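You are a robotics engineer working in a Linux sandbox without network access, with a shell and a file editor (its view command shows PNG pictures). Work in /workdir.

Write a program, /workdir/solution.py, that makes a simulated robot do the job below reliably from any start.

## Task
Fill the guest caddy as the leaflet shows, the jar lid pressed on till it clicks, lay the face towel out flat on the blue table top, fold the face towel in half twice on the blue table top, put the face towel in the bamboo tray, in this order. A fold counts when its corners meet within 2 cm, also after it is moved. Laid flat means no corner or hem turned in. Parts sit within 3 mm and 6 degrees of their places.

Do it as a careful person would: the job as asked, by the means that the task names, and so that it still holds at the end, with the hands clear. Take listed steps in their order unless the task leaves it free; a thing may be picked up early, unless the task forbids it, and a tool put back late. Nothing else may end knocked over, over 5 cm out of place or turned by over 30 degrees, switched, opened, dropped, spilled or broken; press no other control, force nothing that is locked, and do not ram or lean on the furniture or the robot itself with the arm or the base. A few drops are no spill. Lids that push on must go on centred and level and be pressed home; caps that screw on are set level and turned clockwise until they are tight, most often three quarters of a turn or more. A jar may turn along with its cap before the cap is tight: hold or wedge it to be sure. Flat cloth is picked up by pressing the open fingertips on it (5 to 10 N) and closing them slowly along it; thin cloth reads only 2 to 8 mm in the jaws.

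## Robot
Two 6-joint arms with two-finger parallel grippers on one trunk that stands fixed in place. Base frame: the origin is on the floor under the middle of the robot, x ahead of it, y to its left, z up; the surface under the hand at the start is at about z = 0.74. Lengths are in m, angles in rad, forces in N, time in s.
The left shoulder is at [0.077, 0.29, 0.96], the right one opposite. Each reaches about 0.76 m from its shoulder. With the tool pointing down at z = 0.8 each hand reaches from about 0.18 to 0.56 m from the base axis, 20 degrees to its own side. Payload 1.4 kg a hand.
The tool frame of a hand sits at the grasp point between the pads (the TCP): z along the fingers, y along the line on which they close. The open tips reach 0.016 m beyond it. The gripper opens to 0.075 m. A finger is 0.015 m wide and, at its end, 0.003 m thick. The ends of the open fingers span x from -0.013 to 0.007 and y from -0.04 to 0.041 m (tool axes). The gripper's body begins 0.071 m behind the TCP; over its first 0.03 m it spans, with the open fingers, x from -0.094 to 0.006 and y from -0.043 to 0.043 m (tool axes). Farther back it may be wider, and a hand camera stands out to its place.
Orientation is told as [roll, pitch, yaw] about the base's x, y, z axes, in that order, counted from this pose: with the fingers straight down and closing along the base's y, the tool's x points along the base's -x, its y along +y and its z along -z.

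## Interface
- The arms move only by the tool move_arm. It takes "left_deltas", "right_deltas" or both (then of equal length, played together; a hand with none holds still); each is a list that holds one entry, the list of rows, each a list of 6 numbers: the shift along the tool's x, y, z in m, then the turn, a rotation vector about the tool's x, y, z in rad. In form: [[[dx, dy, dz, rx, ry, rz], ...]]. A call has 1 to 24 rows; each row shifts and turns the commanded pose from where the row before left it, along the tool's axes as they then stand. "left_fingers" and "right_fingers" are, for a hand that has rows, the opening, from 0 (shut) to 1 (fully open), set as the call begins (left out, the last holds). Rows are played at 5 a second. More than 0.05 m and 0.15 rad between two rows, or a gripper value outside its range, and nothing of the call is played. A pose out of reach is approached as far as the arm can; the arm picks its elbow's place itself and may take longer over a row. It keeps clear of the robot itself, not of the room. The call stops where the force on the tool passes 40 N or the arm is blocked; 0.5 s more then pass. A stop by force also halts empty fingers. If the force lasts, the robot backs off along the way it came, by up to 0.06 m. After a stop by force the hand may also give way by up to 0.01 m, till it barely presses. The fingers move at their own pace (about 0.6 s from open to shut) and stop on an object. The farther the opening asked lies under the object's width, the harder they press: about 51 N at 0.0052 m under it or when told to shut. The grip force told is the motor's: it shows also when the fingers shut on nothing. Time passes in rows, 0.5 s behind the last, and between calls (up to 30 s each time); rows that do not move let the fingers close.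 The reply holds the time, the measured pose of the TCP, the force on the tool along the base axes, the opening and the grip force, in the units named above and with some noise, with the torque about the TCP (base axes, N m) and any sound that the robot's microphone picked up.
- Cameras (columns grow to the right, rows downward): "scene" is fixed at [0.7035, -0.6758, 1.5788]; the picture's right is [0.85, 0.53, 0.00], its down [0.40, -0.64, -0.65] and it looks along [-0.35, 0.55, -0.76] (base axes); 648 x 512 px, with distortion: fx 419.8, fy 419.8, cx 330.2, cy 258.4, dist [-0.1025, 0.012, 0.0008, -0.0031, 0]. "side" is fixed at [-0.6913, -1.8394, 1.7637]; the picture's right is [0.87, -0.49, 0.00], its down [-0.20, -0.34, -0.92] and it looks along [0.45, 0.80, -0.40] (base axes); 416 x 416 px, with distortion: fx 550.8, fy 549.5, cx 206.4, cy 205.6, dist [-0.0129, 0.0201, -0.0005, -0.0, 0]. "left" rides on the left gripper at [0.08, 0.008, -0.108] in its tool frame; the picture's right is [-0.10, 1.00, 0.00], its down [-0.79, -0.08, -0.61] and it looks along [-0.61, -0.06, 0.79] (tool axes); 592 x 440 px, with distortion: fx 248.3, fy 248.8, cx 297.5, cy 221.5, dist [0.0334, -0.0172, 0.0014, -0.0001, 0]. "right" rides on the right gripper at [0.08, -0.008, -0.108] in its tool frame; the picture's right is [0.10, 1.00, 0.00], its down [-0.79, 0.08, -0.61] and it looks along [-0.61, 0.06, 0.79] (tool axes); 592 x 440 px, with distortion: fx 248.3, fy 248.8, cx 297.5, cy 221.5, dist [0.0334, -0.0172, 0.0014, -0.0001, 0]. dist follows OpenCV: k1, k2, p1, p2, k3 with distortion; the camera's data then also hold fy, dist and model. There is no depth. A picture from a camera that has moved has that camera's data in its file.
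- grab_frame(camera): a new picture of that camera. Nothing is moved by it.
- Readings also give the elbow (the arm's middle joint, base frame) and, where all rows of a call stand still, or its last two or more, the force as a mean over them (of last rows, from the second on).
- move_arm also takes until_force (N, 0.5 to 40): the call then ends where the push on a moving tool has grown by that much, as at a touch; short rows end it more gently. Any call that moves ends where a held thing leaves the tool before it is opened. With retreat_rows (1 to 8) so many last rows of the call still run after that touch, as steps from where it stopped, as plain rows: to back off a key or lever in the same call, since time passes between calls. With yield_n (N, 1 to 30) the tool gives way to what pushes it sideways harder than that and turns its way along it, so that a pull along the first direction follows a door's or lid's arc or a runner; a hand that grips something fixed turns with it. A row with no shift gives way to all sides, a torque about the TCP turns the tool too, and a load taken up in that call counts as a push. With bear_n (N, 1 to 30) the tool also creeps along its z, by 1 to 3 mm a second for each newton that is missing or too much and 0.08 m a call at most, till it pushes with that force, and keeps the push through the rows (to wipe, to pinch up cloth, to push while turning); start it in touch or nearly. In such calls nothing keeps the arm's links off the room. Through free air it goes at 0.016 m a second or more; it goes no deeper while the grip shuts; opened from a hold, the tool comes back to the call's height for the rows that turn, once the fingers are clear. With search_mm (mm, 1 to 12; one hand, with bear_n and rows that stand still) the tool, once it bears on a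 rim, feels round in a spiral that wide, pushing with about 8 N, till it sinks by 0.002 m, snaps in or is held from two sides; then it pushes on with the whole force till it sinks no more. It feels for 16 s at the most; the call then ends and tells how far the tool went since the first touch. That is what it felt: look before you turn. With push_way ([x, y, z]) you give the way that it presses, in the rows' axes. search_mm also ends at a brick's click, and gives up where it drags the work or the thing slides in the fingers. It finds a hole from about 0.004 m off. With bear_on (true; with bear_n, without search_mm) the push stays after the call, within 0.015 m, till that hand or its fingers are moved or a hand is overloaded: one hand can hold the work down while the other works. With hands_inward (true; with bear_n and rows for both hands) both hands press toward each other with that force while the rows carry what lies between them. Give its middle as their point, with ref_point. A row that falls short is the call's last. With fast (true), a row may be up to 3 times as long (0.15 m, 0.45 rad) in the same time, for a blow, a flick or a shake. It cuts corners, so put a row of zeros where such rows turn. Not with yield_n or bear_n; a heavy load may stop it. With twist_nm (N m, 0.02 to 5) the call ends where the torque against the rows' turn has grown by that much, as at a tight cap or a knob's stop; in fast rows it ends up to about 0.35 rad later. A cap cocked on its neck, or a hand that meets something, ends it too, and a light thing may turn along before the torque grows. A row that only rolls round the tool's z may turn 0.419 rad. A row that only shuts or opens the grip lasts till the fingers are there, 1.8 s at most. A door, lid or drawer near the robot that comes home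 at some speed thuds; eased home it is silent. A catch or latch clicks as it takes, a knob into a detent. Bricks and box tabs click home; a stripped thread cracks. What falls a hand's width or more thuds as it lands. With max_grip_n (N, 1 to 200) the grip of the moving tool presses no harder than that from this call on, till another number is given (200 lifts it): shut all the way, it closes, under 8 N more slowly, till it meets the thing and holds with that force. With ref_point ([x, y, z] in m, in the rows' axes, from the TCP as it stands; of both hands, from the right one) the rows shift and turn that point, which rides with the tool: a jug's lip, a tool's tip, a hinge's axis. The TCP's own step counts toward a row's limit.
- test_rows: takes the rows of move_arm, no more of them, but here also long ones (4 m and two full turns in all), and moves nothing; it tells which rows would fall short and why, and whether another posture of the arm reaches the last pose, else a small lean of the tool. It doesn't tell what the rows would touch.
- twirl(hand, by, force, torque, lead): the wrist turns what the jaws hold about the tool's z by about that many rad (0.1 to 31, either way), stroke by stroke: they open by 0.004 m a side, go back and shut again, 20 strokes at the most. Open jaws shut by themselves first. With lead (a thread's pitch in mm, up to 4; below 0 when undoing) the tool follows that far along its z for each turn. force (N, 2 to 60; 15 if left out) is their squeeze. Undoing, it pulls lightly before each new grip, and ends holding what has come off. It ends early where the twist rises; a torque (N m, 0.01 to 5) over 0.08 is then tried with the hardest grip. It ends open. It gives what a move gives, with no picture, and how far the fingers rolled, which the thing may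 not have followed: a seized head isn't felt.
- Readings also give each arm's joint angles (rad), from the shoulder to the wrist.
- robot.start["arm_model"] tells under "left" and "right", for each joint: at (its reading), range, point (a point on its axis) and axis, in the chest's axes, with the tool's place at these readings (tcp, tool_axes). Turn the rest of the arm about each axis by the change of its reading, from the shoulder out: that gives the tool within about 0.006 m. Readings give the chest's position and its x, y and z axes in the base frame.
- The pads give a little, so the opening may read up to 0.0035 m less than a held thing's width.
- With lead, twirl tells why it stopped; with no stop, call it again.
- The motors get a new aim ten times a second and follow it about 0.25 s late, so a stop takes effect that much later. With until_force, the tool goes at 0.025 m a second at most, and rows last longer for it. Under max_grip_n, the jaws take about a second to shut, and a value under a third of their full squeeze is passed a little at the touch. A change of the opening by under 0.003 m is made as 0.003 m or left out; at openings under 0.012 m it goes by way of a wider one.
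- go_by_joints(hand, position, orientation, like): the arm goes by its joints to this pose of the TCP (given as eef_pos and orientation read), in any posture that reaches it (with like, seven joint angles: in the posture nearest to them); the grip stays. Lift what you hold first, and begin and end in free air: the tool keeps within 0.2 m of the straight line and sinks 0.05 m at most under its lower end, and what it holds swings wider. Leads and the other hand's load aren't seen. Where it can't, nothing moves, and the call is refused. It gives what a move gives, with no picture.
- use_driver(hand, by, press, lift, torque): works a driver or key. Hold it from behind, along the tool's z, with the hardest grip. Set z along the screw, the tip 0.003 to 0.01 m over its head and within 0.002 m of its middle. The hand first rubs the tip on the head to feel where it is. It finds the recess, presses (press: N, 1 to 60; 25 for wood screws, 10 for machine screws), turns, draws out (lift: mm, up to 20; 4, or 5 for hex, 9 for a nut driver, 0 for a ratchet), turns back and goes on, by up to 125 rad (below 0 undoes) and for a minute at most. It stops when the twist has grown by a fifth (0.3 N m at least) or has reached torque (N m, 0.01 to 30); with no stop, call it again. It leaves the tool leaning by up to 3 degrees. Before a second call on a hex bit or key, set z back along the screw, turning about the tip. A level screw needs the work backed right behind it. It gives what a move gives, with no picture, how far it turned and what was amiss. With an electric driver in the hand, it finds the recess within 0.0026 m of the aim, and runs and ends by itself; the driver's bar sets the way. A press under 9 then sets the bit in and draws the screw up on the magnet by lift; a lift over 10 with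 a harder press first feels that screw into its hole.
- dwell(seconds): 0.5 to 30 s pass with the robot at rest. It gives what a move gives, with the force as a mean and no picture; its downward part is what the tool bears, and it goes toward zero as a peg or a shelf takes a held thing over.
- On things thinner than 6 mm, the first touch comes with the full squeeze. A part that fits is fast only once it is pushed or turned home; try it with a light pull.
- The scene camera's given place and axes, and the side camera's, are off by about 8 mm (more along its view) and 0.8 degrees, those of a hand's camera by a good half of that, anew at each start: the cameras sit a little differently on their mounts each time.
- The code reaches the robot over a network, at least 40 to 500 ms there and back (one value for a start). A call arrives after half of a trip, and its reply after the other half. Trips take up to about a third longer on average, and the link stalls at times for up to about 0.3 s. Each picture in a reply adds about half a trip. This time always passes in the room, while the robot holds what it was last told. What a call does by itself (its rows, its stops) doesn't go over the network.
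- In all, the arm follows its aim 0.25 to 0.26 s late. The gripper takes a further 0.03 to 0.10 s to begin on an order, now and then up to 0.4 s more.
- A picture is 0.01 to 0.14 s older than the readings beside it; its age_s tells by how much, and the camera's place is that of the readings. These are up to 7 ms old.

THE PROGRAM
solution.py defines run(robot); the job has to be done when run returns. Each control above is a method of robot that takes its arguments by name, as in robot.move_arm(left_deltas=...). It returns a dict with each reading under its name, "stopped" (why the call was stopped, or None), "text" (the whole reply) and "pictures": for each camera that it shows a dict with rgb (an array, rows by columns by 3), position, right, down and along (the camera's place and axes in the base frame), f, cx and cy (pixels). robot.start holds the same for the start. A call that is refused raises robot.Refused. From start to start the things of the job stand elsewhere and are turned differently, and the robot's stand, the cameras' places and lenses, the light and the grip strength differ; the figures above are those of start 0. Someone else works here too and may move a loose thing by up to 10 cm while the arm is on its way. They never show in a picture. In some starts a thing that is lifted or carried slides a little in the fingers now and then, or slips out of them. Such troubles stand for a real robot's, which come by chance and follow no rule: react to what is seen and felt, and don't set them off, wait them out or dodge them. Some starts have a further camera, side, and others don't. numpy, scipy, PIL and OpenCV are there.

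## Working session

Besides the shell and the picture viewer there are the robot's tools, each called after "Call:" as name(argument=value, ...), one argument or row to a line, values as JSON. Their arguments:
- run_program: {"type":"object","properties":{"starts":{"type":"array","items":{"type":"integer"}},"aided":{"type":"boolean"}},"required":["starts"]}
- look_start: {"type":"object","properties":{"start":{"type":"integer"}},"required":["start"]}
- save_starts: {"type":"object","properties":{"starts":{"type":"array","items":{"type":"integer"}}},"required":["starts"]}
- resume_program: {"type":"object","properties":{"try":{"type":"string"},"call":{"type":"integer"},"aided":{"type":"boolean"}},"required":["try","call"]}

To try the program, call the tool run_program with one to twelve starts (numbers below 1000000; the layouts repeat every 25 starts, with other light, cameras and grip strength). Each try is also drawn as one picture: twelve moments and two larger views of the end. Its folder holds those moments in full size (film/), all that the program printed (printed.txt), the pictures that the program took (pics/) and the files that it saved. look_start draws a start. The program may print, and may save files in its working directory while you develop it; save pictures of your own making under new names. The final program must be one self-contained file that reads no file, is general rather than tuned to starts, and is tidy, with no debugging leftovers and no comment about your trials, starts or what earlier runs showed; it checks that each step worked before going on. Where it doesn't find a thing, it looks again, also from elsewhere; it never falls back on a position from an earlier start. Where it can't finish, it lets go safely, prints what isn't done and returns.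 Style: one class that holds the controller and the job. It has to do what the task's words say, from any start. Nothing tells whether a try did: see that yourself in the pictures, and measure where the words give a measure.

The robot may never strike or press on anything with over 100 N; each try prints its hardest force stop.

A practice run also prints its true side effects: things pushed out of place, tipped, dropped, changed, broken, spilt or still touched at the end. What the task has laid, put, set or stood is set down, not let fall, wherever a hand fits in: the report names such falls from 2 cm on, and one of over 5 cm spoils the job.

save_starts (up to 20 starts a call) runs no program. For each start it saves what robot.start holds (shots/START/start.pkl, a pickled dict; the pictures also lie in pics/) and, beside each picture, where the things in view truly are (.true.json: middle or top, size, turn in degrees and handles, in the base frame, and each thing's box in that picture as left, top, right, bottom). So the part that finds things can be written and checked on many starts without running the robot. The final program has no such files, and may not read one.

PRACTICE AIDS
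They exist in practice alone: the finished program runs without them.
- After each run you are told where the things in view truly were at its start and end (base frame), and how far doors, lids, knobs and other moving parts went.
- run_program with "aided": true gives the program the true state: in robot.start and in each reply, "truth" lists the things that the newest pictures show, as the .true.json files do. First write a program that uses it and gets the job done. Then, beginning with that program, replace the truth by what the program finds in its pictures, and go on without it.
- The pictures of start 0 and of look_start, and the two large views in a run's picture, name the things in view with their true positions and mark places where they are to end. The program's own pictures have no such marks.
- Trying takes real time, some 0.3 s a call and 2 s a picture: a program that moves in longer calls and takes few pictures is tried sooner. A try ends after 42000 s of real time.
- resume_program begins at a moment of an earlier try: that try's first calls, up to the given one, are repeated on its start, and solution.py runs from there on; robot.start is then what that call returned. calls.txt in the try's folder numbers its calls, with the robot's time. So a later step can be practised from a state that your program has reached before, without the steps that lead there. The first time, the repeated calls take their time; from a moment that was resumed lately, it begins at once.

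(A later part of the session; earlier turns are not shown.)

```bash
cd /workdir; cat dev/sim.py dev/t_lay.py dev/t_plan.py dev/lib.py dev/harness.py dev/pics.py dev/lg.sh dev/ed.py
```

```text
# dry run of solution.py on a kinematic fake to catch crashes before the first picture-dependent step
import sys; sys.path.insert(0,'/workdir/dev')
from t_plan import *
J,T=true_job(int(sys.argv[1]))
class Kin:
    Refused=RuntimeError
    def __init__(s,J): s.J=J; s.n=0; s.rows=0
    def move_arm(s,**k):
        r=dict(s.J.reading); s.n+=1
        for h in HANDS:
            p,a=s.J.read_pose(h); q=s.J.angles(h); rows=k.get(h+'_deltas',[[]])[0]
            for row in rows: p,a=p+a@row[:3],a@rot(row[3:]); q=inverse(s.J.arms[h],p,a,q)[0]
            r[h+'_eef_pos']=p; r[h+'_orientation']=Rotation.from_matrix(a@DOWN).as_euler('xyz'); r[h+'_joint angles']=np.insert(q,2,0)
            if h+'_fingers' in k: r[h+'_opening']=k[h+'_fingers']*.075
        s.rows+=max(len(k.get(h+'_deltas',[[]])[0]) for h in HANDS); r['stopped']=None
        return r
J.robot=Kin(J); J.look=lambda h:Record(hand=h); J.place_camera=lambda v:0
if __name__=='__main__':
    t0=time.time(); J.survey(HANDS); print(J.robot.n,J.robot.rows,time.time()-t0); J.park('right')
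    for n in SEATS:
        P=J.plan_hold(n,J.seat(n)); pose=J.hold_pose(n,J.things[n],P.yaw,P.pitch); J.travel({'left':raised(pose,HOLDS[n].rise)},.075)
        th=J.things[n]; J.held[n]=Record(hand='left',p=(th.p-pose[0])@pose[1],axes=pose[1].T@yawed(P.yaw))
        J.travel({'left':raised(J.carry_pose(n,J.seat(n),P.put_yaw),.03)}); del J.held[n]; J.things[n]=J.seat(n)
        print(n,J.robot.n,J.robot.rows,round(time.time()-t0,1))
# kinematic dry run of the lay
import sys; sys.argv=[sys.argv[0],'1']+sys.argv[1:]
from sim import *
def mm(v): return np.round(np.asarray(v) * 1000, 1).tolist()
exec(open('/workdir/dev/xw.py').read())
tw=lambda *a,**k:np.zeros((4,3)); seen=lambda *a,**k:0
Kin.dwell=lambda s,**k:0; Kin.thing=lambda s,n:dict(lies_open=0)
corner_shift=lambda *a:np.zeros(2)
import lib; lib.corner_shift=corner_shift
for s in map(int,sys.argv[2:]):
    J,T=true_job(s); J.robot=Kin(J); J.look=lambda h:0; J.holds_cloth=lambda h:True
    for n in SEATS: J.things[n]=J.seat(n)
    J.park(*HANDS); c=np.array(T['face towel']['own_corners'])[:,:2]; m=np.array(T['face towel']['centre'][:2])
    t0=time.time(); sq=J.towel_place()
    plan=J.plan_lay(Record(ends=[Record(xy=c[i],inward=unit(m-c[i])) for i in (3,2)],along=(0,TOWEL)),sq)
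    try: lay(J,plan,sq,[(n,.01) for n in PATHS][:2]); J.withdraw(HANDS)
    except Trouble as e: print('TROUBLE',e)
    print(s,c[3],c[2],J.robot.rows,'%.1fs'%(time.time()-t0))
from lib import *
def true_job(s):
    J=GuestCaddyJob(Fake(load(s%25))); T=layout(s)
    if 'guest caddy' not in T:
        t=T['bamboo tray']['centre']; T['guest caddy']=dict(centre=[t[0]+.075,t[1]+.66],foot_top_z=[.74],yaw=-90)
    c=T['guest caddy']['centre']; T.setdefault('leaflet',dict(centre=[c[0]+.19,c[1]-.06,.87],yaw=-90))
    for k,t in T.items():
        if NAMES.get(k) in SHAPES: p,a=true_pose(t); J.things[NAMES[k]]=Record(p=p,axes=a)
    t=T['leaflet']; a=yawed(np.radians(t['yaw']+90)); m=np.array(t['centre'])-a[:,0]*.0965
    J.leaflet=leaflet_solid(np.array([m-.21*a[:,1],m+.21*a[:,1]])[:,:2])
    J.table_front=J.things['caddy'].p[0]+.1-.375
    return J,T
if __name__=='__main__':
  for s in [1,2,5,7,8,9,11,12,14,18,19,20,21,22,24]:
    J,T=true_job(s)
    
    t0=time.time(); out=[]
    for n in SEATS:
        if n not in J.things: out.append(n+' ?'); J.things[n]=J.seat(n); continue
        P=J.plan_hold(n,J.seat(n)); p=J.things[n].p
        out.append('%s NONE(%.2f,%.2f)'%(n,*p[:2]) if P is None else '%s %.2f %+.1f %+.1f %2.0f %2.0f'%(n[:2],P.pitch,P.yaw,P.put_yaw,P.take*1000,P.put*1000)); J.things[n]=J.seat(n)
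    print(s,J.things['caddy'].p[:2],' | '.join(out),'%.0fs'%(time.time()-t0))
import glob,sys,pickle,json,os,time
sys.path.insert(0,'/workdir/dev')
open('/tmp/all.py','w').write(''.join(open(_f).read() for _f in sorted(glob.glob('/workdir/src/*.py'))))
exec(compile(open('/tmp/all.py').read(),'/tmp/all.py','exec'))
from cam import load, truth
from montage import montage
np.set_printoptions(precision=2,suppress=True,linewidth=200)
NAMES={'soap dish':'dish','guest soap':'soap','balm jar':'jar','jar lid':'lid','lotion bottle':'bottle','tooth mug':'mug','guest caddy':'caddy','bamboo tray':'tray','leaflet':'leaflet'}
def rpy(o): return Rotation.from_euler('xyz',o).as_matrix()@DOWN
def bgr(v): return np.ascontiguousarray(np.clip(v['rgb'] if isinstance(v,dict) else v.rgb,0,255).astype(np.uint8)[...,::-1])
def true_pose(t):
    return np.array([t['centre'][0],t['centre'][1],t['foot_top_z'][0]]),yawed(np.radians(t['yaw']+90))
def big(v,s=3): return cv2.resize(bgr(v),None,fx=s,fy=s,interpolation=cv2.INTER_CUBIC)
def dots(o,uv,s=3,col=(0,0,255),r=1):
    for a in np.reshape(uv,(-1,2)):
        if np.abs(a).max()<5000: cv2.circle(o,tuple(((a+0.5)*s-0.5).round().astype(int).tolist()),r,col,-1)

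def log(*a): print(*a)
def run_log(r):
    D=pickle.load(open(glob.glob(f'/workdir/runs/{r}/log.pkl')[0],'rb'))
    for n,kw,rr in D['calls']:
        for p in (rr.get('pictures') or {}).values(): p['rgb']=cv2.imdecode(p['rgb'],1)
    return D
class Fake:
    def __init__(s,start): s.start=start
    def grab_frame(s,camera): return s.r
def replay(r,upto=None):
    "yields (call number, job, view, reply) for each hand picture"
    D=run_log(r); rb=Fake(D['start']); J=GuestCaddyJob(rb)
    for i,(n,kw,rr) in enumerate(D['calls'][:upto]):
        if n=='grab_frame':
            if kw['camera'] in HANDS: rb.r=rr; yield i+1,J,J.look(kw['camera']),rr
        elif 'left_eef_pos' in rr: J.reading=rr
def top(views,c,half=0.25,z=0.744,s=1000):
    g=np.moveaxis(np.mgrid[c[0]+half:c[0]-half:-1/s,c[1]+half:c[1]-half:-1/s],0,-1)
    ims=[sample(v.rgb,project(v,np.dstack([g,np.full(g.shape[:2],z)]))) for v in views]
    o=np.ascontiguousarray(np.max(ims,0).astype(np.uint8)[...,::-1])
    return o,(lambda p:((np.array(c[:2])+half-np.array(p)[...,:2])*s)[...,::-1])
def towel_truth(rr): return next((t for t in rr.get('truth') or [] if t['name']=='face towel'),None)
def draw_cloth(views,cl,t=None,half=0.22):
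    o,px=top(views,cl.middle,half)
    dots(o,px(cl.points[cl.seen][::4]),1,(0,255,0),0); dots(o,px(cl.points[~cl.seen][::4]),1,(0,0,255),1)
    for c in cloth_corners(cl):
        cv2.line(o,tuple(px(c.xy).astype(int).tolist()),tuple(px(c.xy+.03*c.inward).astype(int).tolist()),(255,0,0),2); cv2.putText(o,'%.1f'%c.doubt,tuple((px(c.xy-.01*c.inward)+[-20,0]).astype(int).tolist()),0,.4,(120,0,0),1)
    H=hems(cl)[:2]
    for k,h in enumerate(H):
        a,b=[px(e.xy).astype(int) for e in h.ends]; cv2.line(o,tuple(a.tolist()),tuple(b.tolist()),(255,0,255),2-k); cv2.putText(o,'%.1f'%h.doubt,tuple(((a+b)//2).tolist()),0,.5,(0,0,0),2)
    if t:
        for i,c in enumerate(t['own_corners']): dots(o,px(c),1,(0,0,255),3); cv2.putText(o,str(i),tuple((px(c)+4).astype(int).tolist()),0,.5,(0,0,255),1)
    return o
def layout(s):
    T={}
    for k in (s%25+25,s%25):
        if k<40: T.update(truth(k))
    return T
class Replayer:
    "feeds a run's logged replies to the present code, whatever it asks; stops at the first call of another kind"
    Refused=RuntimeError
    def __init__(s,r): s.D=run_log(r); s.start=s.D['start']; s.i=0
def states(r):
    return pickle.load(open(f'/workdir/runs/{r}/states.pkl','rb'))
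def restore(r,call,D=None):
    "the job as it was just before this grab_frame call, and a robot that returns that picture"
    D=D or run_log(r); rb=Fake(D['start']); J=GuestCaddyJob(rb); vars(J).update(pickle.loads(states(r)[call])); rb.r=D['calls'][call-1][2]
    return J,D['calls'][call-1][1]['camera'],rb.r
def overlay(J,v,s=2,crop=(0,300)):
    o=big(v,s)
    for n,t in J.things.items():
        if n in J.held: g=J.held[n]; t=Record(p=v.tcp+v.tool@g.p,axes=v.tool@g.axes)
        if overlap(v,n,v.dark.astype(np.float32),v.dark*0,t.p,t.axes)[1]<.05: continue
        pts=bright_edges(v,n,t.p,t.axes)[0] if len(SHAPES[n].edges) else outline(v,n,t.p,t.axes)[0]
        dots(o,project(v,pts),s,(0,0,255) if n in J.held else (255,0,0),1)
    return o[crop[0]*s:crop[1]*s]


# ============================================================================ DEV HARNESS
import pickle, time, traceback, inspect
np.set_printoptions(precision=3, suppress=True, linewidth=200)
_LOG = open('log.txt', 'w')
_T = [0.0, 0]
def log(*a):
    print('[%d %.0f]' % (_T[1], _T[0]), *a, file=_LOG, flush=True)
class Tap:
    def __init__(s, robot):
        s.r = robot; s.start = robot.start; s.Refused = robot.Refused; s.calls = []; s.truth = robot.start.get('truth')
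    def __getattr__(s, name):
        f = getattr(s.r, name)
        def call(**kw):
            t0 = time.process_time()
            r = f(**kw)
            _T[1] += 1; _T[0] = r.get('time_s', _T[0])
            if r.get('truth'): s.truth = r['truth']
            rr = dict(r)
            if r.get('pictures'):
                rr['pictures'] = {c: {**p, 'rgb': cv2.imencode('.png', np.ascontiguousarray(p['rgb']))[1]} for c, p in r['pictures'].items()}
            s.calls.append((name, kw, rr))
            if r.get('stopped'): log('STOP', r['stopped'])
            for line in r['text'].split('\n'):
                if 'heard' in line or 'first touch' in line or 'out of reach' in line: log('TEXT', line[:300])
            return r
        return call
    def thing(s, name):
        return next((t for t in s.truth or [] if t['name'] == name), None)
def tapped(main):
    def run(robot):
        tap = Tap(robot)
        try:
            main(tap)
        except Exception:
            log(traceback.format_exc()); print(traceback.format_exc()[-600:])
        pickle.dump(dict(start=robot.start, calls=tap.calls), open('log.pkl', 'wb'))
    return run
# usage: pics.py run cols scale crop(x0,y0,x1,y1 or -) call numbers (my own count) or run:number
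from lib import *
r,cols,sc,crop=sys.argv[1:5]; crop=None if crop=='-' else [int(x) for x in crop.split(',')]
ims=[];labs=[];C={}
for n in sys.argv[5:]:
    rr,n=(n.split(':') if ':' in n else (r,n))
    if rr not in C: C[rr]=run_log(rr)['calls']
    n=int(n); n=n-1 if n>0 else n
    for c,p in C[rr][n][2]['pictures'].items(): ims.append(bgr(p)); labs.append(f'{rr} {n+1} {c}')
montage(ims,int(cols),'view/a.png',float(sc),crop,labs)
#!/bin/bash
# lg.sh RUN pattern width starts...
r=$1; pat=$2; w=$3; shift 3
for d in /workdir/runs/${r}_start*; do s=${d##*start}; if [ $# -gt 0 ] && [[ ! " $* " =~ " $s " ]]; then continue; fi; echo "== $s"; grep -E "$pat" $d/log.txt | sed 's/array//g; s/np.float64//g; s/, /,/g' | cut -c1-$w; done
def edit(p,*pairs):
    p='/workdir/'+p; s=open(p).read()
    for pr in pairs:
        if len(pr)==2:
            assert s.count(pr[0])>=1,(p,pr[0]); s=s.replace(*pr)
        else:
            a=s.index(pr[0]); b=s.index(pr[1],a+1) if pr[1] else len(s); s=s[:a]+pr[2]+s[b:]
    open(p,'w').write(s)
```

```bash
cd /workdir; python - <<'E'
import sys; sys.path.insert(0,'dev')
from ed import edit
edit('src/35_cloth.py',
('def corners_of(points):', None, '''def corners_of(points):
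    """The corners of a rectangle, each with the way that halves its angle."""
    inward = unit(unit(np.roll(points, 1, 0) - points) + unit(np.roll(points, -1, 0) - points))
    return [Record(xy=xy, inward=way) for xy, way in zip(points, inward)]


def flat_corners(cloth):
    """The towel's corners, from near left by way of near right, if it lies flat; else None."""
    shape = quadrangle(cloth)
    if (shape is None or shape.sides.min() < TOWEL - 0.013 or shape.missing.max() > 0.014
            or shape.misfit > 0.012):
        return None
    return np.roll(shape.corners, -np.argmin(shape.corners @ [1.0, -1.0]), 0)


def swung(first, last, shares):
    """The two ends of a hem on their way from one place to another, at shares of that way."""
    (a, b), (c, d), shares = np.array(first)[:, :2], np.array(last)[:, :2], np.array(shares)
    angles = heading(b - a) + shares * wrap(heading(d - c) - heading(b - a))
    lengths = norm(b - a) + shares * (norm(d - c) - norm(b - a))
    half = (lengths / 2 * np.array([np.cos(angles), np.sin(angles)])).T
    middles = (a + b + np.outer(shares, c + d - a - b)) / 2
    return middles - half, middles + half


def arc(first, last, height):
    shares = np.linspace(0.0, 1.0, 25)
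    return first + np.outer(shares, last - first) + np.outer(np.sin(np.pi * shares), height * UP)
'''))
open('src/70_towel.py','w').write('''
    # ------------------------------------------------------------------------ handling cloth

    def see_towel(self, points=None):
        """The towel's whole outline, from as many places as that takes."""
        points = self.cloth.points[::20] if points is None else points
        views, cloth = [], None
        for hand in ("right", "left") * 3:
            wider = points + 0.02 * unit(points - points.mean(0))
            self.park(OTHER[hand])
            self.travel({hand: self.vantage(hand, np.insert(wider, 2, TABLE, 1))}, OPENING)
            views.append(self.look(hand))
            cloth = cloth_outline(views)
            if cloth is None:
                points = self.towel_place()
            elif cloth.seen.mean() < 0.985:
                points = cloth.points[~cloth.seen][::5]
            elif len(views) < 2:
                points = cloth.points[::20]
            else:
                break
        if cloth is None:
            raise Trouble("cannot find the towel")
        self.cloth = cloth
        return cloth

    def towel_place(self):
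        """Corners of the freest square for the flat towel: near left, near right, far right and
        far left."""
        solids, best = self.solids(), (-np.inf, None)
        square = TOWEL / 2 * np.array([[-1, 1], [-1, -1], [1, -1], [1, 1]])
        sheet = block(square[1:3, 0], square[2:, 1], (0.0, 0.0), 0.03)
        shoulders = np.array([self.arms[hand].points[0, :2] for hand in HANDS + HANDS[::-1]])
        front = max(self.table_front, 0.19)
        for x, y, yaw in product(front + np.arange(0.155, 0.22, 0.005), np.arange(-0.3, 0.15, 0.01),
                                 (0.0, -0.1, 0.1, -0.2, 0.2)):
            corners = square @ yawed(yaw)[:2, :2].T + [x, y]
            far = norm(corners - shoulders).max()
            value = min(corners[:, 0].min() - front, 0.025) - 0.4 * max(far - 0.62, 0.0) \\
                - 0.01 * far - 0.02 * abs(yaw)
            if value > best[0]:
                cloth = sheet @ yawed(yaw).T + [x, y, CLOTH]
                value -= 0.5 * np.maximum(0.035 - gaps(cloth, solids), 0.0).sum()
                best = max(best, (value, corners), key=lambda option: option[0])
        return best[1]

    def spot(self, hand, xy, yaw, z=CLOTH, opening=PINCH):
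        """The fingers' ends at a place, the hand as upright as it can be there; or None."""
        facing = self.bearing(hand, xy)
        yaw = facing + wrap(yaw - facing)
        for pitch in sorted(PITCHES, key=abs):
            if self.room(hand, tip_at(xy, z, tool_axes(yaw, pitch)), opening, 0.04,
                         self.solids()) > 0.006:
                return Record(tip=at(xy, z), yaw=yaw, pitch=pitch,
                              cost=abs(pitch) + 0.1 * abs(yaw - facing))
        return None

    def corner_spot(self, hand, corner, twist, **options):
        spot = self.spot(hand, corner.xy + INSET * corner.inward,
                         heading(corner.inward) + SIDE[hand] * twist, **options)
        return spot and Record(**vars(spot), corner=corner)

    def pair(self, options):
        """The cheapest of each hand's options that keep the arms apart on their way; or None."""
        shares = np.linspace(0.0, 1.0, 4)
        for plan in sorted((dict(zip(options, choice)) for choice in product(*options.values())),
                           key=plan_cost):
            takes, puts = ([getattr(plan[hand], end) for hand in HANDS] for end in ("take", "put"))
            lines = swung([spot.tip for spot in takes], [spot.tip for spot in puts], shares)
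            if all(self.apart({hand: tip_at(line[i], CLOTH, tool_axes(*attitude(take, put, share)))
                               for hand, line, take, put in zip(HANDS, lines, takes, puts)},
                              PINCH) > 0.004 for i, share in enumerate(shares)):
                return plan
        return None

    def pinch(self, spots):
        """Presses the open fingers on the cloth and shuts them."""
        for _ in range(2):
            self.travel({hand: raised(spot_pose(spot), 0.05) for hand, spot in spots.items()}, PINCH)
            shifts = []
            for hand, spot in spots.items():
                shifts.append(near_corner(self.look(hand), spot.corner) - spot.corner.xy)
                spot.tip, spot.corner.xy = spot.tip + at(shifts[-1], 0.0), spot.corner.xy + shifts[-1]
            if norm(np.array(shifts)).max() < 0.01:
                break
        poses = {hand: spot_pose(spot) for hand, spot in spots.items()}
        stop = self.move({hand: [raised(pose, 0.03), pose] for hand, pose in poses.items()},
                         step=0.012, press=6.0, rest=1)
        if stop:
            raise Trouble(stop)
        self.grip(dict.fromkeys(spots, 0.0), max_grip_n=50.0)
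        self.move({hand: [raised(pose, 0.015)] for hand, pose in poses.items()}, step=0.01)
        if not self.holds_cloth(spots):
            raise Trouble("missed the towel")

    def holds_cloth(self, hands):
        return all(self.reading[hand + "_opening"] > 0.0012 for hand in hands)

    def aloft(self, hand, tips, attitudes):
        """Poses with the fingers' ends at the tips, leaning where the arm needs it."""
        def pose(i, lean):
            across = turned_left(unit(tips[i, :2] - self.arms[hand].points[0, :2]))
            return tip_at(tips[i], tips[i, 2], rot(-lean * at(across, 0.0)) @ tool_axes(*attitudes[i]))

        solids = self.solids()
        leans = np.array([next((lean for lean in sorted(np.arange(-0.6, 1.5, 0.1), key=abs)
                                if self.room(hand, pose(i, lean), 0.01, 0.0, solids) > 0.005), 0.0)
                          for i in range(len(tips))])
        slope = 0.1 * np.abs(np.arange(len(tips))[:, None] - np.arange(len(tips)))
        leans = np.maximum((leans - slope).max(1), 0.0) + np.minimum((leans + slope).min(1), 0.0)
        return [pose(i, lean) for i, lean in enumerate(leans)]

    def carry(self, lines, turns, step=0.02, **options):
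        """Takes the fingers' ends along lines of as many points, in step with each other, while
        each hand turns from the attitude of one spot to that of another."""
        lines = {hand: np.array([self.tip(hand), *line]) for hand, line in lines.items()}
        run = np.cumsum([0.0, *np.max([norm(np.diff(line, axis=0)) for line in lines.values()], 0)])
        where = np.linspace(0.0, run[-1], int(run[-1] / step) + 2)[1:]
        stop = self.move({hand: self.aloft(
            hand, np.column_stack([np.interp(where, run, values) for values in line.T]),
            [attitude(*turns[hand], share) for share in where / run[-1]])
            for hand, line in lines.items()}, step=0.07, **options)
        if stop:
            raise Trouble(stop)

    def tip(self, hand):
        p, axes = self.pose(hand)
        return p + axes @ TIP

    def let_slip(self, spots):
        """Opens the fingers a little and draws them off over the cloth's edge."""
        self.carry({hand: [spot.tip - at(0.015 * spot.corner.inward, 0.0) + height * UP
                           for height in (0.0, 0.05)] for hand, spot in spots.items()},
                   {hand: (spot, spot) for hand, spot in spots.items()}, 0.008,
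                   fingers=dict.fromkeys(spots, 0.025))

    def withdraw(self, hands):
        """Opens the fingers and lifts the hands clear of the cloth."""
        self.grip(dict.fromkeys(hands, PINCH), rows=2)
        self.move({hand: [self.lifted(hand, self.pose(hand), 0.84)] for hand in hands}, step=0.02)

    # ------------------------------------------------------------------------ the towel's steps

    def plan_lay(self, hem, square):
        """How the hands take a hem and lay it along the near side of the square; or None."""
        plans = []
        for flip in (1, -1):
            options = {hand: [] for hand in HANDS}
            for hand, end, goal in zip(HANDS, hem.ends[::flip], corners_of(square)):
                goal.xy = goal.xy + 0.007 * unit(square[:2].mean(0) - goal.xy)
                for twist, cost in TWISTS.items():
                    take = self.corner_spot(hand, end, twist)
                    put = take and self.corner_spot(hand, goal, twist, z=TABLE + 0.015, opening=0.02)
                    if put:
                        options[hand].append(Record(
                            take=take, put=put, cost=cost + take.cost + put.cost + 0.3 * (flip < 0)))
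            plans.append(self.pair(options))
        return min(filter(None, plans), key=plan_cost, default=None)

    def best_lay(self, cloth, square):
        best = (np.inf, None)
        for hem in hems(cloth)[:8]:
            plan = hem.doubt < best[0] - 0.3 and self.plan_lay(hem, square)
            if plan and hem.doubt + 0.4 * plan_cost(plan) < best[0]:
                best = hem.doubt + 0.4 * plan_cost(plan), plan
        return best[1]

    def lay(self, plan, square, path=((0.30, 0.30), (0.22, 0.255), (0.03, 0.05)), step=0.025):
        """Lifts the towel by a hem till it hangs, and draws it out on the table towards the robot."""
        takes, puts = ({hand: getattr(plan[hand], end) for hand in HANDS} for end in ("take", "put"))
        ahead = unit(square[3] - square[0])

        def over(hand, far, height):
            return at(puts[hand].tip[:2] + far * ahead, TABLE + height)

        self.pinch(takes)
        lines = swung([self.tip(hand) for hand in HANDS], [over(hand, 0.2, 0.0) for hand in HANDS],
                      (0.0, 0.15, 0.4, 0.7, 1.0))
        tops = {hand: Record(yaw=(self.bearing(hand, over(hand, 0.3, 0.0)) + puts[hand].yaw) / 2,
                             pitch=0.0) for hand in HANDS}
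        self.carry({hand: [*map(at, line, TABLE + np.array([0.06, 0.13, 0.2, 0.27, 0.33])),
                           over(hand, 0.28, 0.33), over(hand, *path[0])]
                    for hand, line in zip(HANDS, lines)},
                   {hand: (takes[hand], tops[hand]) for hand in HANDS}, 0.025, rest=5)
        self.carry({hand: [*(over(hand, *point) for point in path[1:]), puts[hand].tip]
                    for hand in HANDS}, {hand: (tops[hand], puts[hand]) for hand in HANDS}, step)
        self.let_slip(puts)
''')
edit('src/37_body.py',('def plan_cost(plan):','''def attitude(first, last, share):
    """Yaw and pitch of a hand part of the way from one spot to another."""
    return first.yaw + share * (last.yaw - first.yaw), first.pitch + share * (last.pitch - first.pitch)


def plan_cost(plan):'''))
E
cat > dev/xw.py <<'E'

def tw(J, tag=None, cams=('scene',)):
    for c in cams: J.robot.grab_frame(camera=c)
    t = J.robot.thing('face towel')
    if t is None: return log(tag, 'no truth')
    c = np.array(t['own_corners'])
    if tag: log(tag, 'open', t['lies_open'], 'top', t['top_z'], (c * 1000).round().astype(int).tolist(), 'sides', mm(norm(c - np.roll(c, -1, 0))), 'jaws', jaws(J))
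    return c
def jaws(J): return mm([J.reading[h + '_opening'] for h in HANDS])
def seen(J, tag, points=None):
    cl = J.see_towel(points); q = quadrangle(cl); tw(J, tag); fl = flat_corners(cl)
    log('   seen', fl is not None, round(cl.seen.mean(), 2), 'area', round(cl.area, 4), q and (mm(q.corners), 'sides', mm(q.sides), 'missing', mm(q.missing), 'misfit', mm(q.misfit)))
    return cl, fl
PATHS = {  # (ahead, height over table, step)
    'slow45': ([(0.30, 0.30), (0.04, 0.04)], 0.015),
    'fast45': ([(0.30, 0.335), (0.02, 0.06)], 0.045),
    'shallow': ([(0.30, 0.29), (0.22, 0.255), (0.03, 0.05)], 0.015),
    'fastshallow': ([(0.30, 0.30), (0.22, 0.255), (0.03, 0.05)], 0.04),
}
spy('pinch', lambda J, r, spots, *a, **k: (lambda c: f'jaws {jaws(J)} ' + str({h: (int(norm(c - J.tip(h)).argmin()), mm(norm(c - J.tip(h)).min())) for h in spots}))(tw(J)))
def flatten(J, sq, rng, points):
    for i in range(5):
        cl, fl = seen(J, 'LOOK', points); points = sq
        if fl is not None: return fl
        plan = J.best_lay(cl, sq)
        if plan is None: raise Trouble('no plan')
        name = list(PATHS)[rng.integers(len(PATHS))]
        log('LAY', name, {h: (mm(o.take.tip[:2]), round(o.take.yaw, 2), o.take.pitch, round(o.put.yaw, 2), o.put.pitch) for h, o in plan.items()})
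        try: J.lay(plan, sq, *PATHS[name])
        except Trouble as e: log('TROUBLE', e); J.withdraw(HANDS)
    raise Trouble('not flat')
def fold1(J, fl, take, put, short=0.06, z=0.02):
    cs = corners_of(fl); ahead = unit(fl[3] - fl[0] + fl[2] - fl[1]); takes, puts = {}, {}
    for h, a, b in zip(HANDS, cs[:2], cs[:1:-1]):
        takes[h] = J.corner_spot(h, a, np.radians(take + 45))
        if takes[h] is None: raise Trouble('no take')
        b.xy = b.xy - short * ahead
        puts[h] = Record(tip=at(b.xy + INSET * b.inward, TABLE + z), yaw=takes[h].yaw + SIDE[h] * np.radians(put - take), pitch=0.0, corner=b)
    c0 = tw(J); ids = {h: int(norm(c0[:, :2] - takes[h].corner.xy).argmin()) for h in HANDS}
    J.pinch(takes)
    J.carry({h: arc(J.tip(h), puts[h].tip, 0.125 - short / 2.5)[1:] for h in HANDS}, {h: (takes[h], puts[h]) for h in HANDS}, 0.018)
    c1 = tw(J, None, ('scene', 'left', 'right')); jw = jaws(J)
    J.let_slip(puts); c2 = tw(J, None, ('scene', 'left', 'right'))
    rest = [i for i in range(4) if i not in ids.values()]
    rel = lambda c: [(np.array((c[ids[h]] - at(puts[h].corner.xy, TABLE)) * [1, SIDE[h], 1]) * 1000).round().astype(int).tolist() for h in HANDS]
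    log('FOLD', take, put, z, 'held', rel(c1), 'free', rel(c2), 'far moved', mm(norm(c2[rest] - c0[rest])), jw)
E
cat > dev/x6.py <<'E'
def main(robot):
    J = GuestCaddyJob(robot)
    J.find(['caddy', 'tray'], HANDS)
    for n in SEATS:
        t = true_of(J, n)
        if t: J.things[n] = Record(p=t[0], axes=yawed(t[1]))
    rng = np.random.default_rng(int(robot.start['left_eef_pos'][0] * 1e4))
    sq = J.towel_place(); log('square', mm(sq))
    V = [(-45, -135), (-45, -90), (-90, -90), (0, 0), (-45, -45), (0, -90)]
    for k in rng.permutation(len(V))[:4]:
        fl = flatten(J, sq, rng, sq + [0.02, 0])
        try: fold1(J, fl, *V[k])
        except Trouble as e: log('TROUBLE', e); J.withdraw(HANDS)
    J.park(*HANDS)
run = tapped(main)
E
cat > dev/t_lay.py <<'E'
# kinematic dry run of the lay
import sys; sys.argv=[sys.argv[0],'1']+sys.argv[1:]
from sim import *
import lib
def mm(v): return np.round(np.asarray(v) * 1000, 1).tolist()
def spy(*a): pass
exec(open('/workdir/dev/xw.py').read())
tw=lambda *a,**k:np.zeros((4,3)); seen=lambda *a,**k:0
Kin.dwell=lambda s,**k:0; Kin.thing=lambda s,n:dict(lies_open=0)
lib.near_corner=lambda v,c:c.xy
_mv=GuestCaddyJob.move; GAP=[9]
def mv(s,paths,step=.035,**k):
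    R=s.routes(paths,step); A={h:s.angles(h) for h in HANDS}
    for st in zip(*R.values()): A.update(zip(R,st)); GAP[0]=min(GAP[0],arms_gap(s.arms,A,.02))
    return _mv(s,paths,step,**k)
GuestCaddyJob.move=mv
def setup(s):
    J,T=true_job(s); J.robot=Kin(J); J.look=lambda h:0; J.holds_cloth=lambda h:True
    for n in SEATS: J.things[n]=J.seat(n)
    J.park(*HANDS); return J,T
if __name__=='__main__':
  for s in map(int,sys.argv[2:]):
    J,T=setup(s); c=np.array(T['face towel']['own_corners'])[:,:2]; m=np.array(T['face towel']['centre'][:2])
    t0=time.time(); sq=J.towel_place(); log=lambda *a:0
    for tag,hem in (('heap',[Record(xy=c[i],inward=unit(m-c[i])) for i in (3,2)]),('far',corners_of(sq)[2:]),('left',corners_of(sq)[::-3])):
        GAP[0]=9; plan=J.plan_lay(Record(ends=hem),sq)
        try: plan and J.lay(plan,sq); J.park(*HANDS)
        except Trouble as e: print('TROUBLE',e)
        print(s,tag,plan and [(round(o.take.yaw,1),o.take.pitch,round(o.put.yaw,1),o.put.pitch) for o in plan.values()],J.robot.rows,'gap',mm(GAP[0]),'%.1fs'%(time.time()-t0))
    for v in [(-45, -135), (-90, -90), (0, 0)]:
        try: fold1(J,sq.copy(),*v); J.park(*HANDS)
        except Trouble as e: print('TROUBLE',v,e)
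E
python dev/t_lay.py 1 6 7 15 2>&1 | sed 's/np.float64//g' | cut -c1-220
```

```text
1 heap [(-0.6, 0.45, -0.8, 0.0), (1.9, 0.0, 0.8, 0.0)] 116 gap 16.6 3.9s
1 far [(-0.8, 0.45, 0.8, 0.0), (1.6, 0.0, -0.0, 0.0)] 222 gap 91.5 8.0s
1 left [(-0.8, 0.45, 0.8, 0.0), (-0.8, 0.0, 0.8, 0.0)] 327 gap 20.8 12.3s
TROUBLE (-45, -135) the right hand cannot reach [ 0.5  -0.27  0.79]
TROUBLE (0, 0) the left hand cannot reach [0.52 0.02 0.78]
6 heap [(-0.5, 0.0, -0.8, -0.2), (1.3, 0.45, -0.0, -0.2)] 103 gap 3.7 3.6s
6 far [(-1.6, 0.0, 0.0, -0.2), (2.4, 0.0, 0.8, -0.2)] 213 gap 44.7 7.4s
6 left [(-1.6, 0.0, 0.0, -0.2), (-0.8, -0.2, 0.8, -0.2)] 327 gap -17.9 12.9s
7 heap [(-0.8, 0.45, -0.8, -0.2), (-0.7, 0.0, -1.6, 0.0)] 114 gap 13.2 4.1s
7 far [(-0.8, 0.45, 0.8, -0.2), (0.0, 0.0, -1.6, 0.0)] 216 gap 54.6 7.9s
7 left [(-1.6, 0.0, -1.6, 0.0), (-1.6, -0.2, 1.6, 0.0)] 325 gap 4.3 11.9s
TROUBLE (-45, -135) the right hand cannot reach [ 0.44 -0.32  0.8 ]
15 heap [(0.5, 0.0, 0.0, -0.2), (2.2, 0.0, 0.8, -0.2)] 115 gap 0.6 3.5s
15 far [(-2.4, 0.0, -0.8, -0.2), (1.6, 0.0, -0.0, -0.2)] 225 gap 44.0 7.2s
15 left [(-1.6, 0.0, 0.0, -0.2), (-0.8, -0.4, 0.8, -0.2)] 330 gap 5.1 12.6s
```

```bash
cd /workdir; python - <<'E'
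import sys; sys.path.insert(0,'dev')
from ed import edit
edit('src/70_towel.py',
("                value -= 0.5 * np.maximum(0.035 - gaps(cloth, solids), 0.0).sum()","                value -= 0.5 * np.maximum(wanted - gaps(cloth, solids), 0.0).sum()"),
("        front = max(self.table_front, 0.19)\n","        front = max(self.table_front, 0.19)\n        wanted = [0.04 if box is self.leaflet else 0.015 + 1.5 * box.half[2] for box in solids]\n"),
("        solids = self.solids()\n        leans = np.array(", "        slope = 0.1 *", '''        def least_lean(i):
            leans = sorted(np.arange(-0.6, 1.5, 0.1), key=abs)
            for solids in (self.solids(), []):
                for lean in leans:
                    if self.room(hand, pose(i, lean), 0.01, 0.0, solids) > 0.005:
                        return lean
            return 0.0

        leans = np.array([least_lean(i) for i in range(len(tips))])
'''),
("[over(hand, 0.2, 0.0) for hand in HANDS],\n                      (0.0, 0.15, 0.4, 0.7, 1.0))","[over(hand, 0.12, 0.0) for hand in HANDS],\n                      (0.0, 0.3, 0.65, 1.0))"),
("np.array([0.06, 0.13, 0.2, 0.27, 0.33])),\n                           over(hand, 0.28, 0.33)","np.array([0.06, 0.11, 0.15, 0.19])),\n                           over(hand, 0.2, 0.33), over(hand, 0.28, 0.33)"),
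)
edit('dev/xw.py',("    c0 = tw(J); ids","    for h in HANDS: b = J.bearing(h, puts[h].tip); puts[h].yaw = np.clip(puts[h].yaw, b - 1.8, b + 1.8)\n    c0 = tw(J); ids"))
E
python dev/t_lay.py 1 6 7 15 2>&1 | sed 's/np.float64//g' | cut -c1-220
```

```text
1 heap [(-0.6, 0.45, -0.8, 0.0), (1.9, 0.0, 0.8, 0.0)] 119 gap 16.6 4.0s
1 far [(-0.8, 0.6, 0.8, 0.0), (1.6, 0.0, -0.0, 0.0)] 230 gap 76.0 8.1s
1 left [(-0.8, 0.6, 0.8, 0.0), (-0.8, 0.0, 0.8, 0.0)] 341 gap 26.2 12.3s
6 heap [(-0.5, 0.0, -0.8, -0.2), (1.3, 0.45, -0.0, -0.2)] 107 gap 3.6 4.0s
6 far [(-2.4, 0.0, -0.8, -0.2), (1.6, 0.0, -0.0, -0.2)] 217 gap 35.4 8.0s
6 left [(-1.6, 0.0, 0.0, -0.2), (-0.8, -0.2, 0.8, -0.2)] 329 gap -11.3 13.4s
7 heap [(-1.6, 0.45, -1.6, 0.0), (1.7, 0.0, 0.8, -0.2)] 118 gap 11.2 4.6s
7 far [(-0.8, 0.45, 0.8, -0.2), (0.0, 0.0, -1.6, 0.0)] 229 gap 54.6 9.3s
7 left [(-1.6, 0.0, -1.6, 0.0), (-1.6, 0.0, 1.6, 0.0)] 342 gap -14.7 13.9s
15 heap [(0.5, 0.0, 0.0, -0.2), (2.2, 0.0, 0.8, -0.2)] 119 gap 0.9 4.5s
15 far [(-2.4, 0.0, -0.8, -0.2), (1.6, 0.0, -0.0, -0.2)] 232 gap 34.6 9.7s
15 left [(-1.6, 0.0, 0.0, -0.2), (-0.8, -0.4, 0.8, -0.2)] 343 gap 3.2 17.2s
```

```bash
cd /workdir; dev/build.sh dev/spy.py dev/xw.py dev/x6.py
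```

```text
1775 solution.py
```

Call:
run_program(
  starts=[1,6,7,15],
  aided=true,
)

```text
start 1: the program ran to its end; ended at 236 s after 107 calls; force stops 0; side effects: none; picture: runs/014_start1/film.png
truly, at the start (base frame, m): tooth mug middle [0.414, 0.314, 0.782], turned -97.0 degrees; balm jar middle [0.301, 0.327, 0.767], turned -106.0 degrees; soap dish middle [0.385, 0.088, 0.753], turned -152.0 degrees; lotion bottle middle [0.445, 0.168, 0.784], turned -90.0 degrees; guest soap middle [0.39, 0.394, 0.751], turned -112.0 degrees; jar lid middle [0.341, 0.194, 0.747], turned -49.0 degrees; face towel middle [0.511, -0.2, 0.762], its own corners [[0.58, -0.107, 0.743], [0.553, -0.245, 0.743], [0.546, -0.296, 0.744], [0.394, -0.121, 0.749]], 31% lying open; blue table top top [0.63, -0.12, 0.74], turned -90.0 degrees; bamboo tray top [0.455, -0.47, 0.745], turned -90.0 degrees; guest caddy middle [0.53, 0.19, 0.751], turned -90.0 degrees; bamboo tray middle [0.455, -0.47, 0.751], turned -90.0 degrees
truly, at the end (base frame, m): tooth mug middle [0.414, 0.314, 0.782], turned -97.0 degrees; balm jar middle [0.301, 0.327, 0.767], turned -106.0 degrees; soap dish middle [0.385, 0.088, 0.753], turned -152.0 degrees; lotion bottle middle [0.445, 0.168, 0.784], turned -90.0 degrees; guest soap middle [0.39, 0.394, 0.751], turned -112.0 degrees; jar lid middle [0.341, 0.194, 0.747], turned -49.0 degrees; face towel middle [0.413, -0.129, 0.744], its own corners [[0.272, 0.014, 0.745], [0.553, 0.024, 0.743], [0.555, -0.275, 0.745], [0.265, -0.276, 0.743]], 97% lying open; blue table top top [0.63, -0.12, 0.74], turned -90.0 degrees; bamboo tray top [0.455, -0.47, 0.745], turned -90.0 degrees; bamboo tray middle [0.455, -0.47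, 0.751], turned -90.0 degrees; guest caddy middle [0.53, 0.19, 0.751], turned -90.0 degrees
Traceback (most recent call last):
  File "solution.py", line 1661, in run
    main(tap)
    ~~~~^^^^^
  File "solution.py", line 1771, in main
    fl = flatten(J, sq, rng, sq + [0.02, 0])
  File "solution.py", line 1744, in flatten
    raise Trouble('not flat')
<run_path>.Trouble: not flat

start 6: the program ran to its end; ended at 250 s after 112 calls; force stops 0; side effects: none; picture: runs/014_start6/film.png
truly, at the start (base frame, m): tooth mug middle [0.426, 0.554, 0.782], turned 162.0 degrees; balm jar middle [0.328, 0.45, 0.767], turned 18.0 degrees; soap dish middle [0.294, 0.345, 0.753], turned 9.0 degrees; lotion bottle middle [0.255, 0.212, 0.784], turned -48.0 degrees; guest soap middle [0.258, 0.562, 0.751], turned 3.0 degrees; jar lid middle [0.385, 0.342, 0.747], turned -173.0 degrees; face towel middle [0.525, -0.006, 0.761], its own corners [[0.555, 0.11, 0.743], [0.57, -0.038, 0.743], [0.578, -0.097, 0.748], [0.406, 0.057, 0.749]], 33% lying open; blue table top top [0.58, 0.03, 0.74], turned -90.0 degrees; bamboo tray top [0.405, -0.32, 0.745], turned -90.0 degrees; bamboo tray middle [0.405, -0.32, 0.751], turned -90.0 degrees; guest caddy middle [0.48, 0.34, 0.751], turned -90.0 degrees
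truly, at the end (base frame, m): tooth mug middle [0.426, 0.554, 0.782], turned 162.0 degrees; balm jar middle [0.328, 0.45, 0.767], turned 18.0 degrees; soap dish middle [0.294, 0.345, 0.753], turned 9.0 degrees; lotion bottle middle [0.255, 0.212, 0.784], turned -48.0 degrees; guest soap middle [0.258, 0.562, 0.751], turned 3.0 degrees; jar lid middle [0.385, 0.342, 0.747], turned -173.0 degrees; face towel middle [0.336, -0.025, 0.745], its own corners [[0.268, 0.098, 0.75], [0.268, -0.155, 0.772], [0.486, -0.154, 0.743], [0.448, 0.142, 0.747]], 81% lying open; blue table top top [0.58, 0.03, 0.74], turned -90.0 degrees; bamboo tray top [0.405, -0.32, 0.745], turned -90.0 degrees; bamboo tray middle [0.405, -0.32, 0.751], turned -90.0 degrees; guest caddy middle [0.48, 0.34, 0.751], turned -90.0 degrees
Traceback (most recent call last):
  File "solution.py", line 1661, in run
    main(tap)
    ~~~~^^^^^
  File "solution.py", line 1771, in main
    fl = flatten(J, sq, rng, sq + [0.02, 0])
  File "solution.py", line 1744, in flatten
    raise Trouble('not flat')
<run_path>.Trouble: not flat

start 7: the program ran to its end; ended at 471 s after 217 calls; force stops 0; side effects: none; picture: runs/014_start7/film.png
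truly, at the start (base frame, m): tooth mug middle [0.402, 0.377, 0.782], turned 29.0 degrees; balm jar middle [0.385, 0.21, 0.767], turned -111.0 degrees; soap dish middle [0.301, 0.107, 0.753], turned -19.0 degrees; lotion bottle middle [0.39, 0.053, 0.784], turned 155.0 degrees; guest soap middle [0.266, 0.241, 0.751], turned -28.0 degrees; jar lid middle [0.286, 0.332, 0.747], turned 150.0 degrees; face towel middle [0.444, -0.266, 0.759], its own corners [[0.523, -0.179, 0.743], [0.472, -0.318, 0.743], [0.454, -0.372, 0.747], [0.342, -0.162, 0.749]], 35% lying open; blue table top top [0.58, -0.17, 0.74], turned -90.0 degrees; bamboo tray top [0.405, -0.52, 0.745], turned -90.0 degrees; guest caddy middle [0.48, 0.14, 0.751], turned -90.0 degrees
truly, at the end (base frame, m): tooth mug middle [0.402, 0.377, 0.782], turned 29.0 degrees; balm jar middle [0.385, 0.21, 0.767], turned -111.0 degrees; soap dish middle [0.301, 0.107, 0.753], turned -19.0 degrees; lotion bottle middle [0.39, 0.053, 0.784], turned 155.0 degrees; guest soap middle [0.266, 0.241, 0.751], turned -28.0 degrees; jar lid middle [0.286, 0.332, 0.747], turned 150.0 degrees; face towel middle [0.34, -0.181, 0.746], its own corners [[0.162, -0.113, 0.753], [0.38, -0.1, 0.751], [0.485, -0.163, 0.749], [0.232, -0.309, 0.753]], 71% lying open; blue table top top [0.58, -0.17, 0.74], turned -90.0 degrees; bamboo tray top [0.405, -0.52, 0.745], turned -90.0 degrees; bamboo tray middle [0.405, -0.52, 0.751], turned -90.0 degrees; guest caddy middle [0.48, 0.14, 0.751], turned -90.0 degrees
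Traceback (most recent call last):
  File "solution.py", line 1661, in run
    main(tap)
    ~~~~^^^^^
  File "solution.py", line 1771, in main
    fl = flatten(J, sq, rng, sq + [0.02, 0])
  File "solution.py", line 1739, in flatten
    if plan is None: raise Trouble('no plan')
                     ^^^^^^^^^^^^^^^^^^^^^^^^
<run_path>.Trouble: no plan

start 15: the program ran to its end; ended at 355 s after 136 calls; force stops 0; side effects: none; picture: runs/014_start15/film.png
truly, at the start (base frame, m): tooth mug middle [0.229, 0.432, 0.782], turned -3.0 degrees; balm jar middle [0.325, 0.409, 0.767], turned -77.0 degrees; soap dish middle [0.297, 0.264, 0.753], turned -113.0 degrees; lotion bottle middle [0.22, 0.306, 0.784], turned -90.0 degrees; guest soap middle [0.224, 0.524, 0.751], turned -160.0 degrees; jar lid middle [0.39, 0.57, 0.747], turned -75.0 degrees; face towel middle [0.419, 0.001, 0.76], its own corners [[0.451, 0.113, 0.743], [0.476, -0.032, 0.743], [0.484, -0.084, 0.749], [0.282, 0.04, 0.748]], 35% lying open; blue table top top [0.53, 0.03, 0.74], turned -90.0 degrees; bamboo tray top [0.355, -0.32, 0.745], turned -90.0 degrees; guest caddy middle [0.43, 0.34, 0.751], turned -90.0 degrees; bamboo tray middle [0.355, -0.32, 0.751], turned -90.0 degrees; leaflet middle [0.688, 0.348, 0.873], turned -107.0 degrees
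truly, at the end (base frame, m): tooth mug middle [0.229, 0.432, 0.782], turned -3.0 degrees; balm jar middle [0.325, 0.409, 0.767], turned -77.0 degrees; soap dish middle [0.297, 0.264, 0.753], turned -113.0 degrees; lotion bottle middle [0.22, 0.306, 0.784], turned -90.0 degrees; guest soap middle [0.224, 0.524, 0.751], turned -160.0 degrees; jar lid middle [0.39, 0.57, 0.747], turned -75.0 degrees; face towel middle [0.236, -0.112, 0.757], its own corners [[0.235, -0.142, 0.748], [0.16, -0.197, 0.743], [0.28, -0.187, 0.743], [0.17, 0.037, 0.76]], 34% lying open; blue table top top [0.53, 0.03, 0.74], turned -90.0 degrees; bamboo tray top [0.317, -0.31, 0.745], turned -84.0 degrees; bamboo tray middle [0.317, -0.31, 0.751], turned -84.0 degrees; guest caddy middle [0.43, 0.34, 0.751], turned -90.0 degrees
Traceback (most recent call last):
  File "solution.py", line 1661, in run
    main(tap)
    ~~~~^^^^^
  File "solution.py", line 1771, in main
    fl = flatten(J, sq, rng, sq + [0.02, 0])
  File "solution.py", line 1744, in flatten
    raise Trouble('not flat')
<run_path>.Trouble: not flat
```

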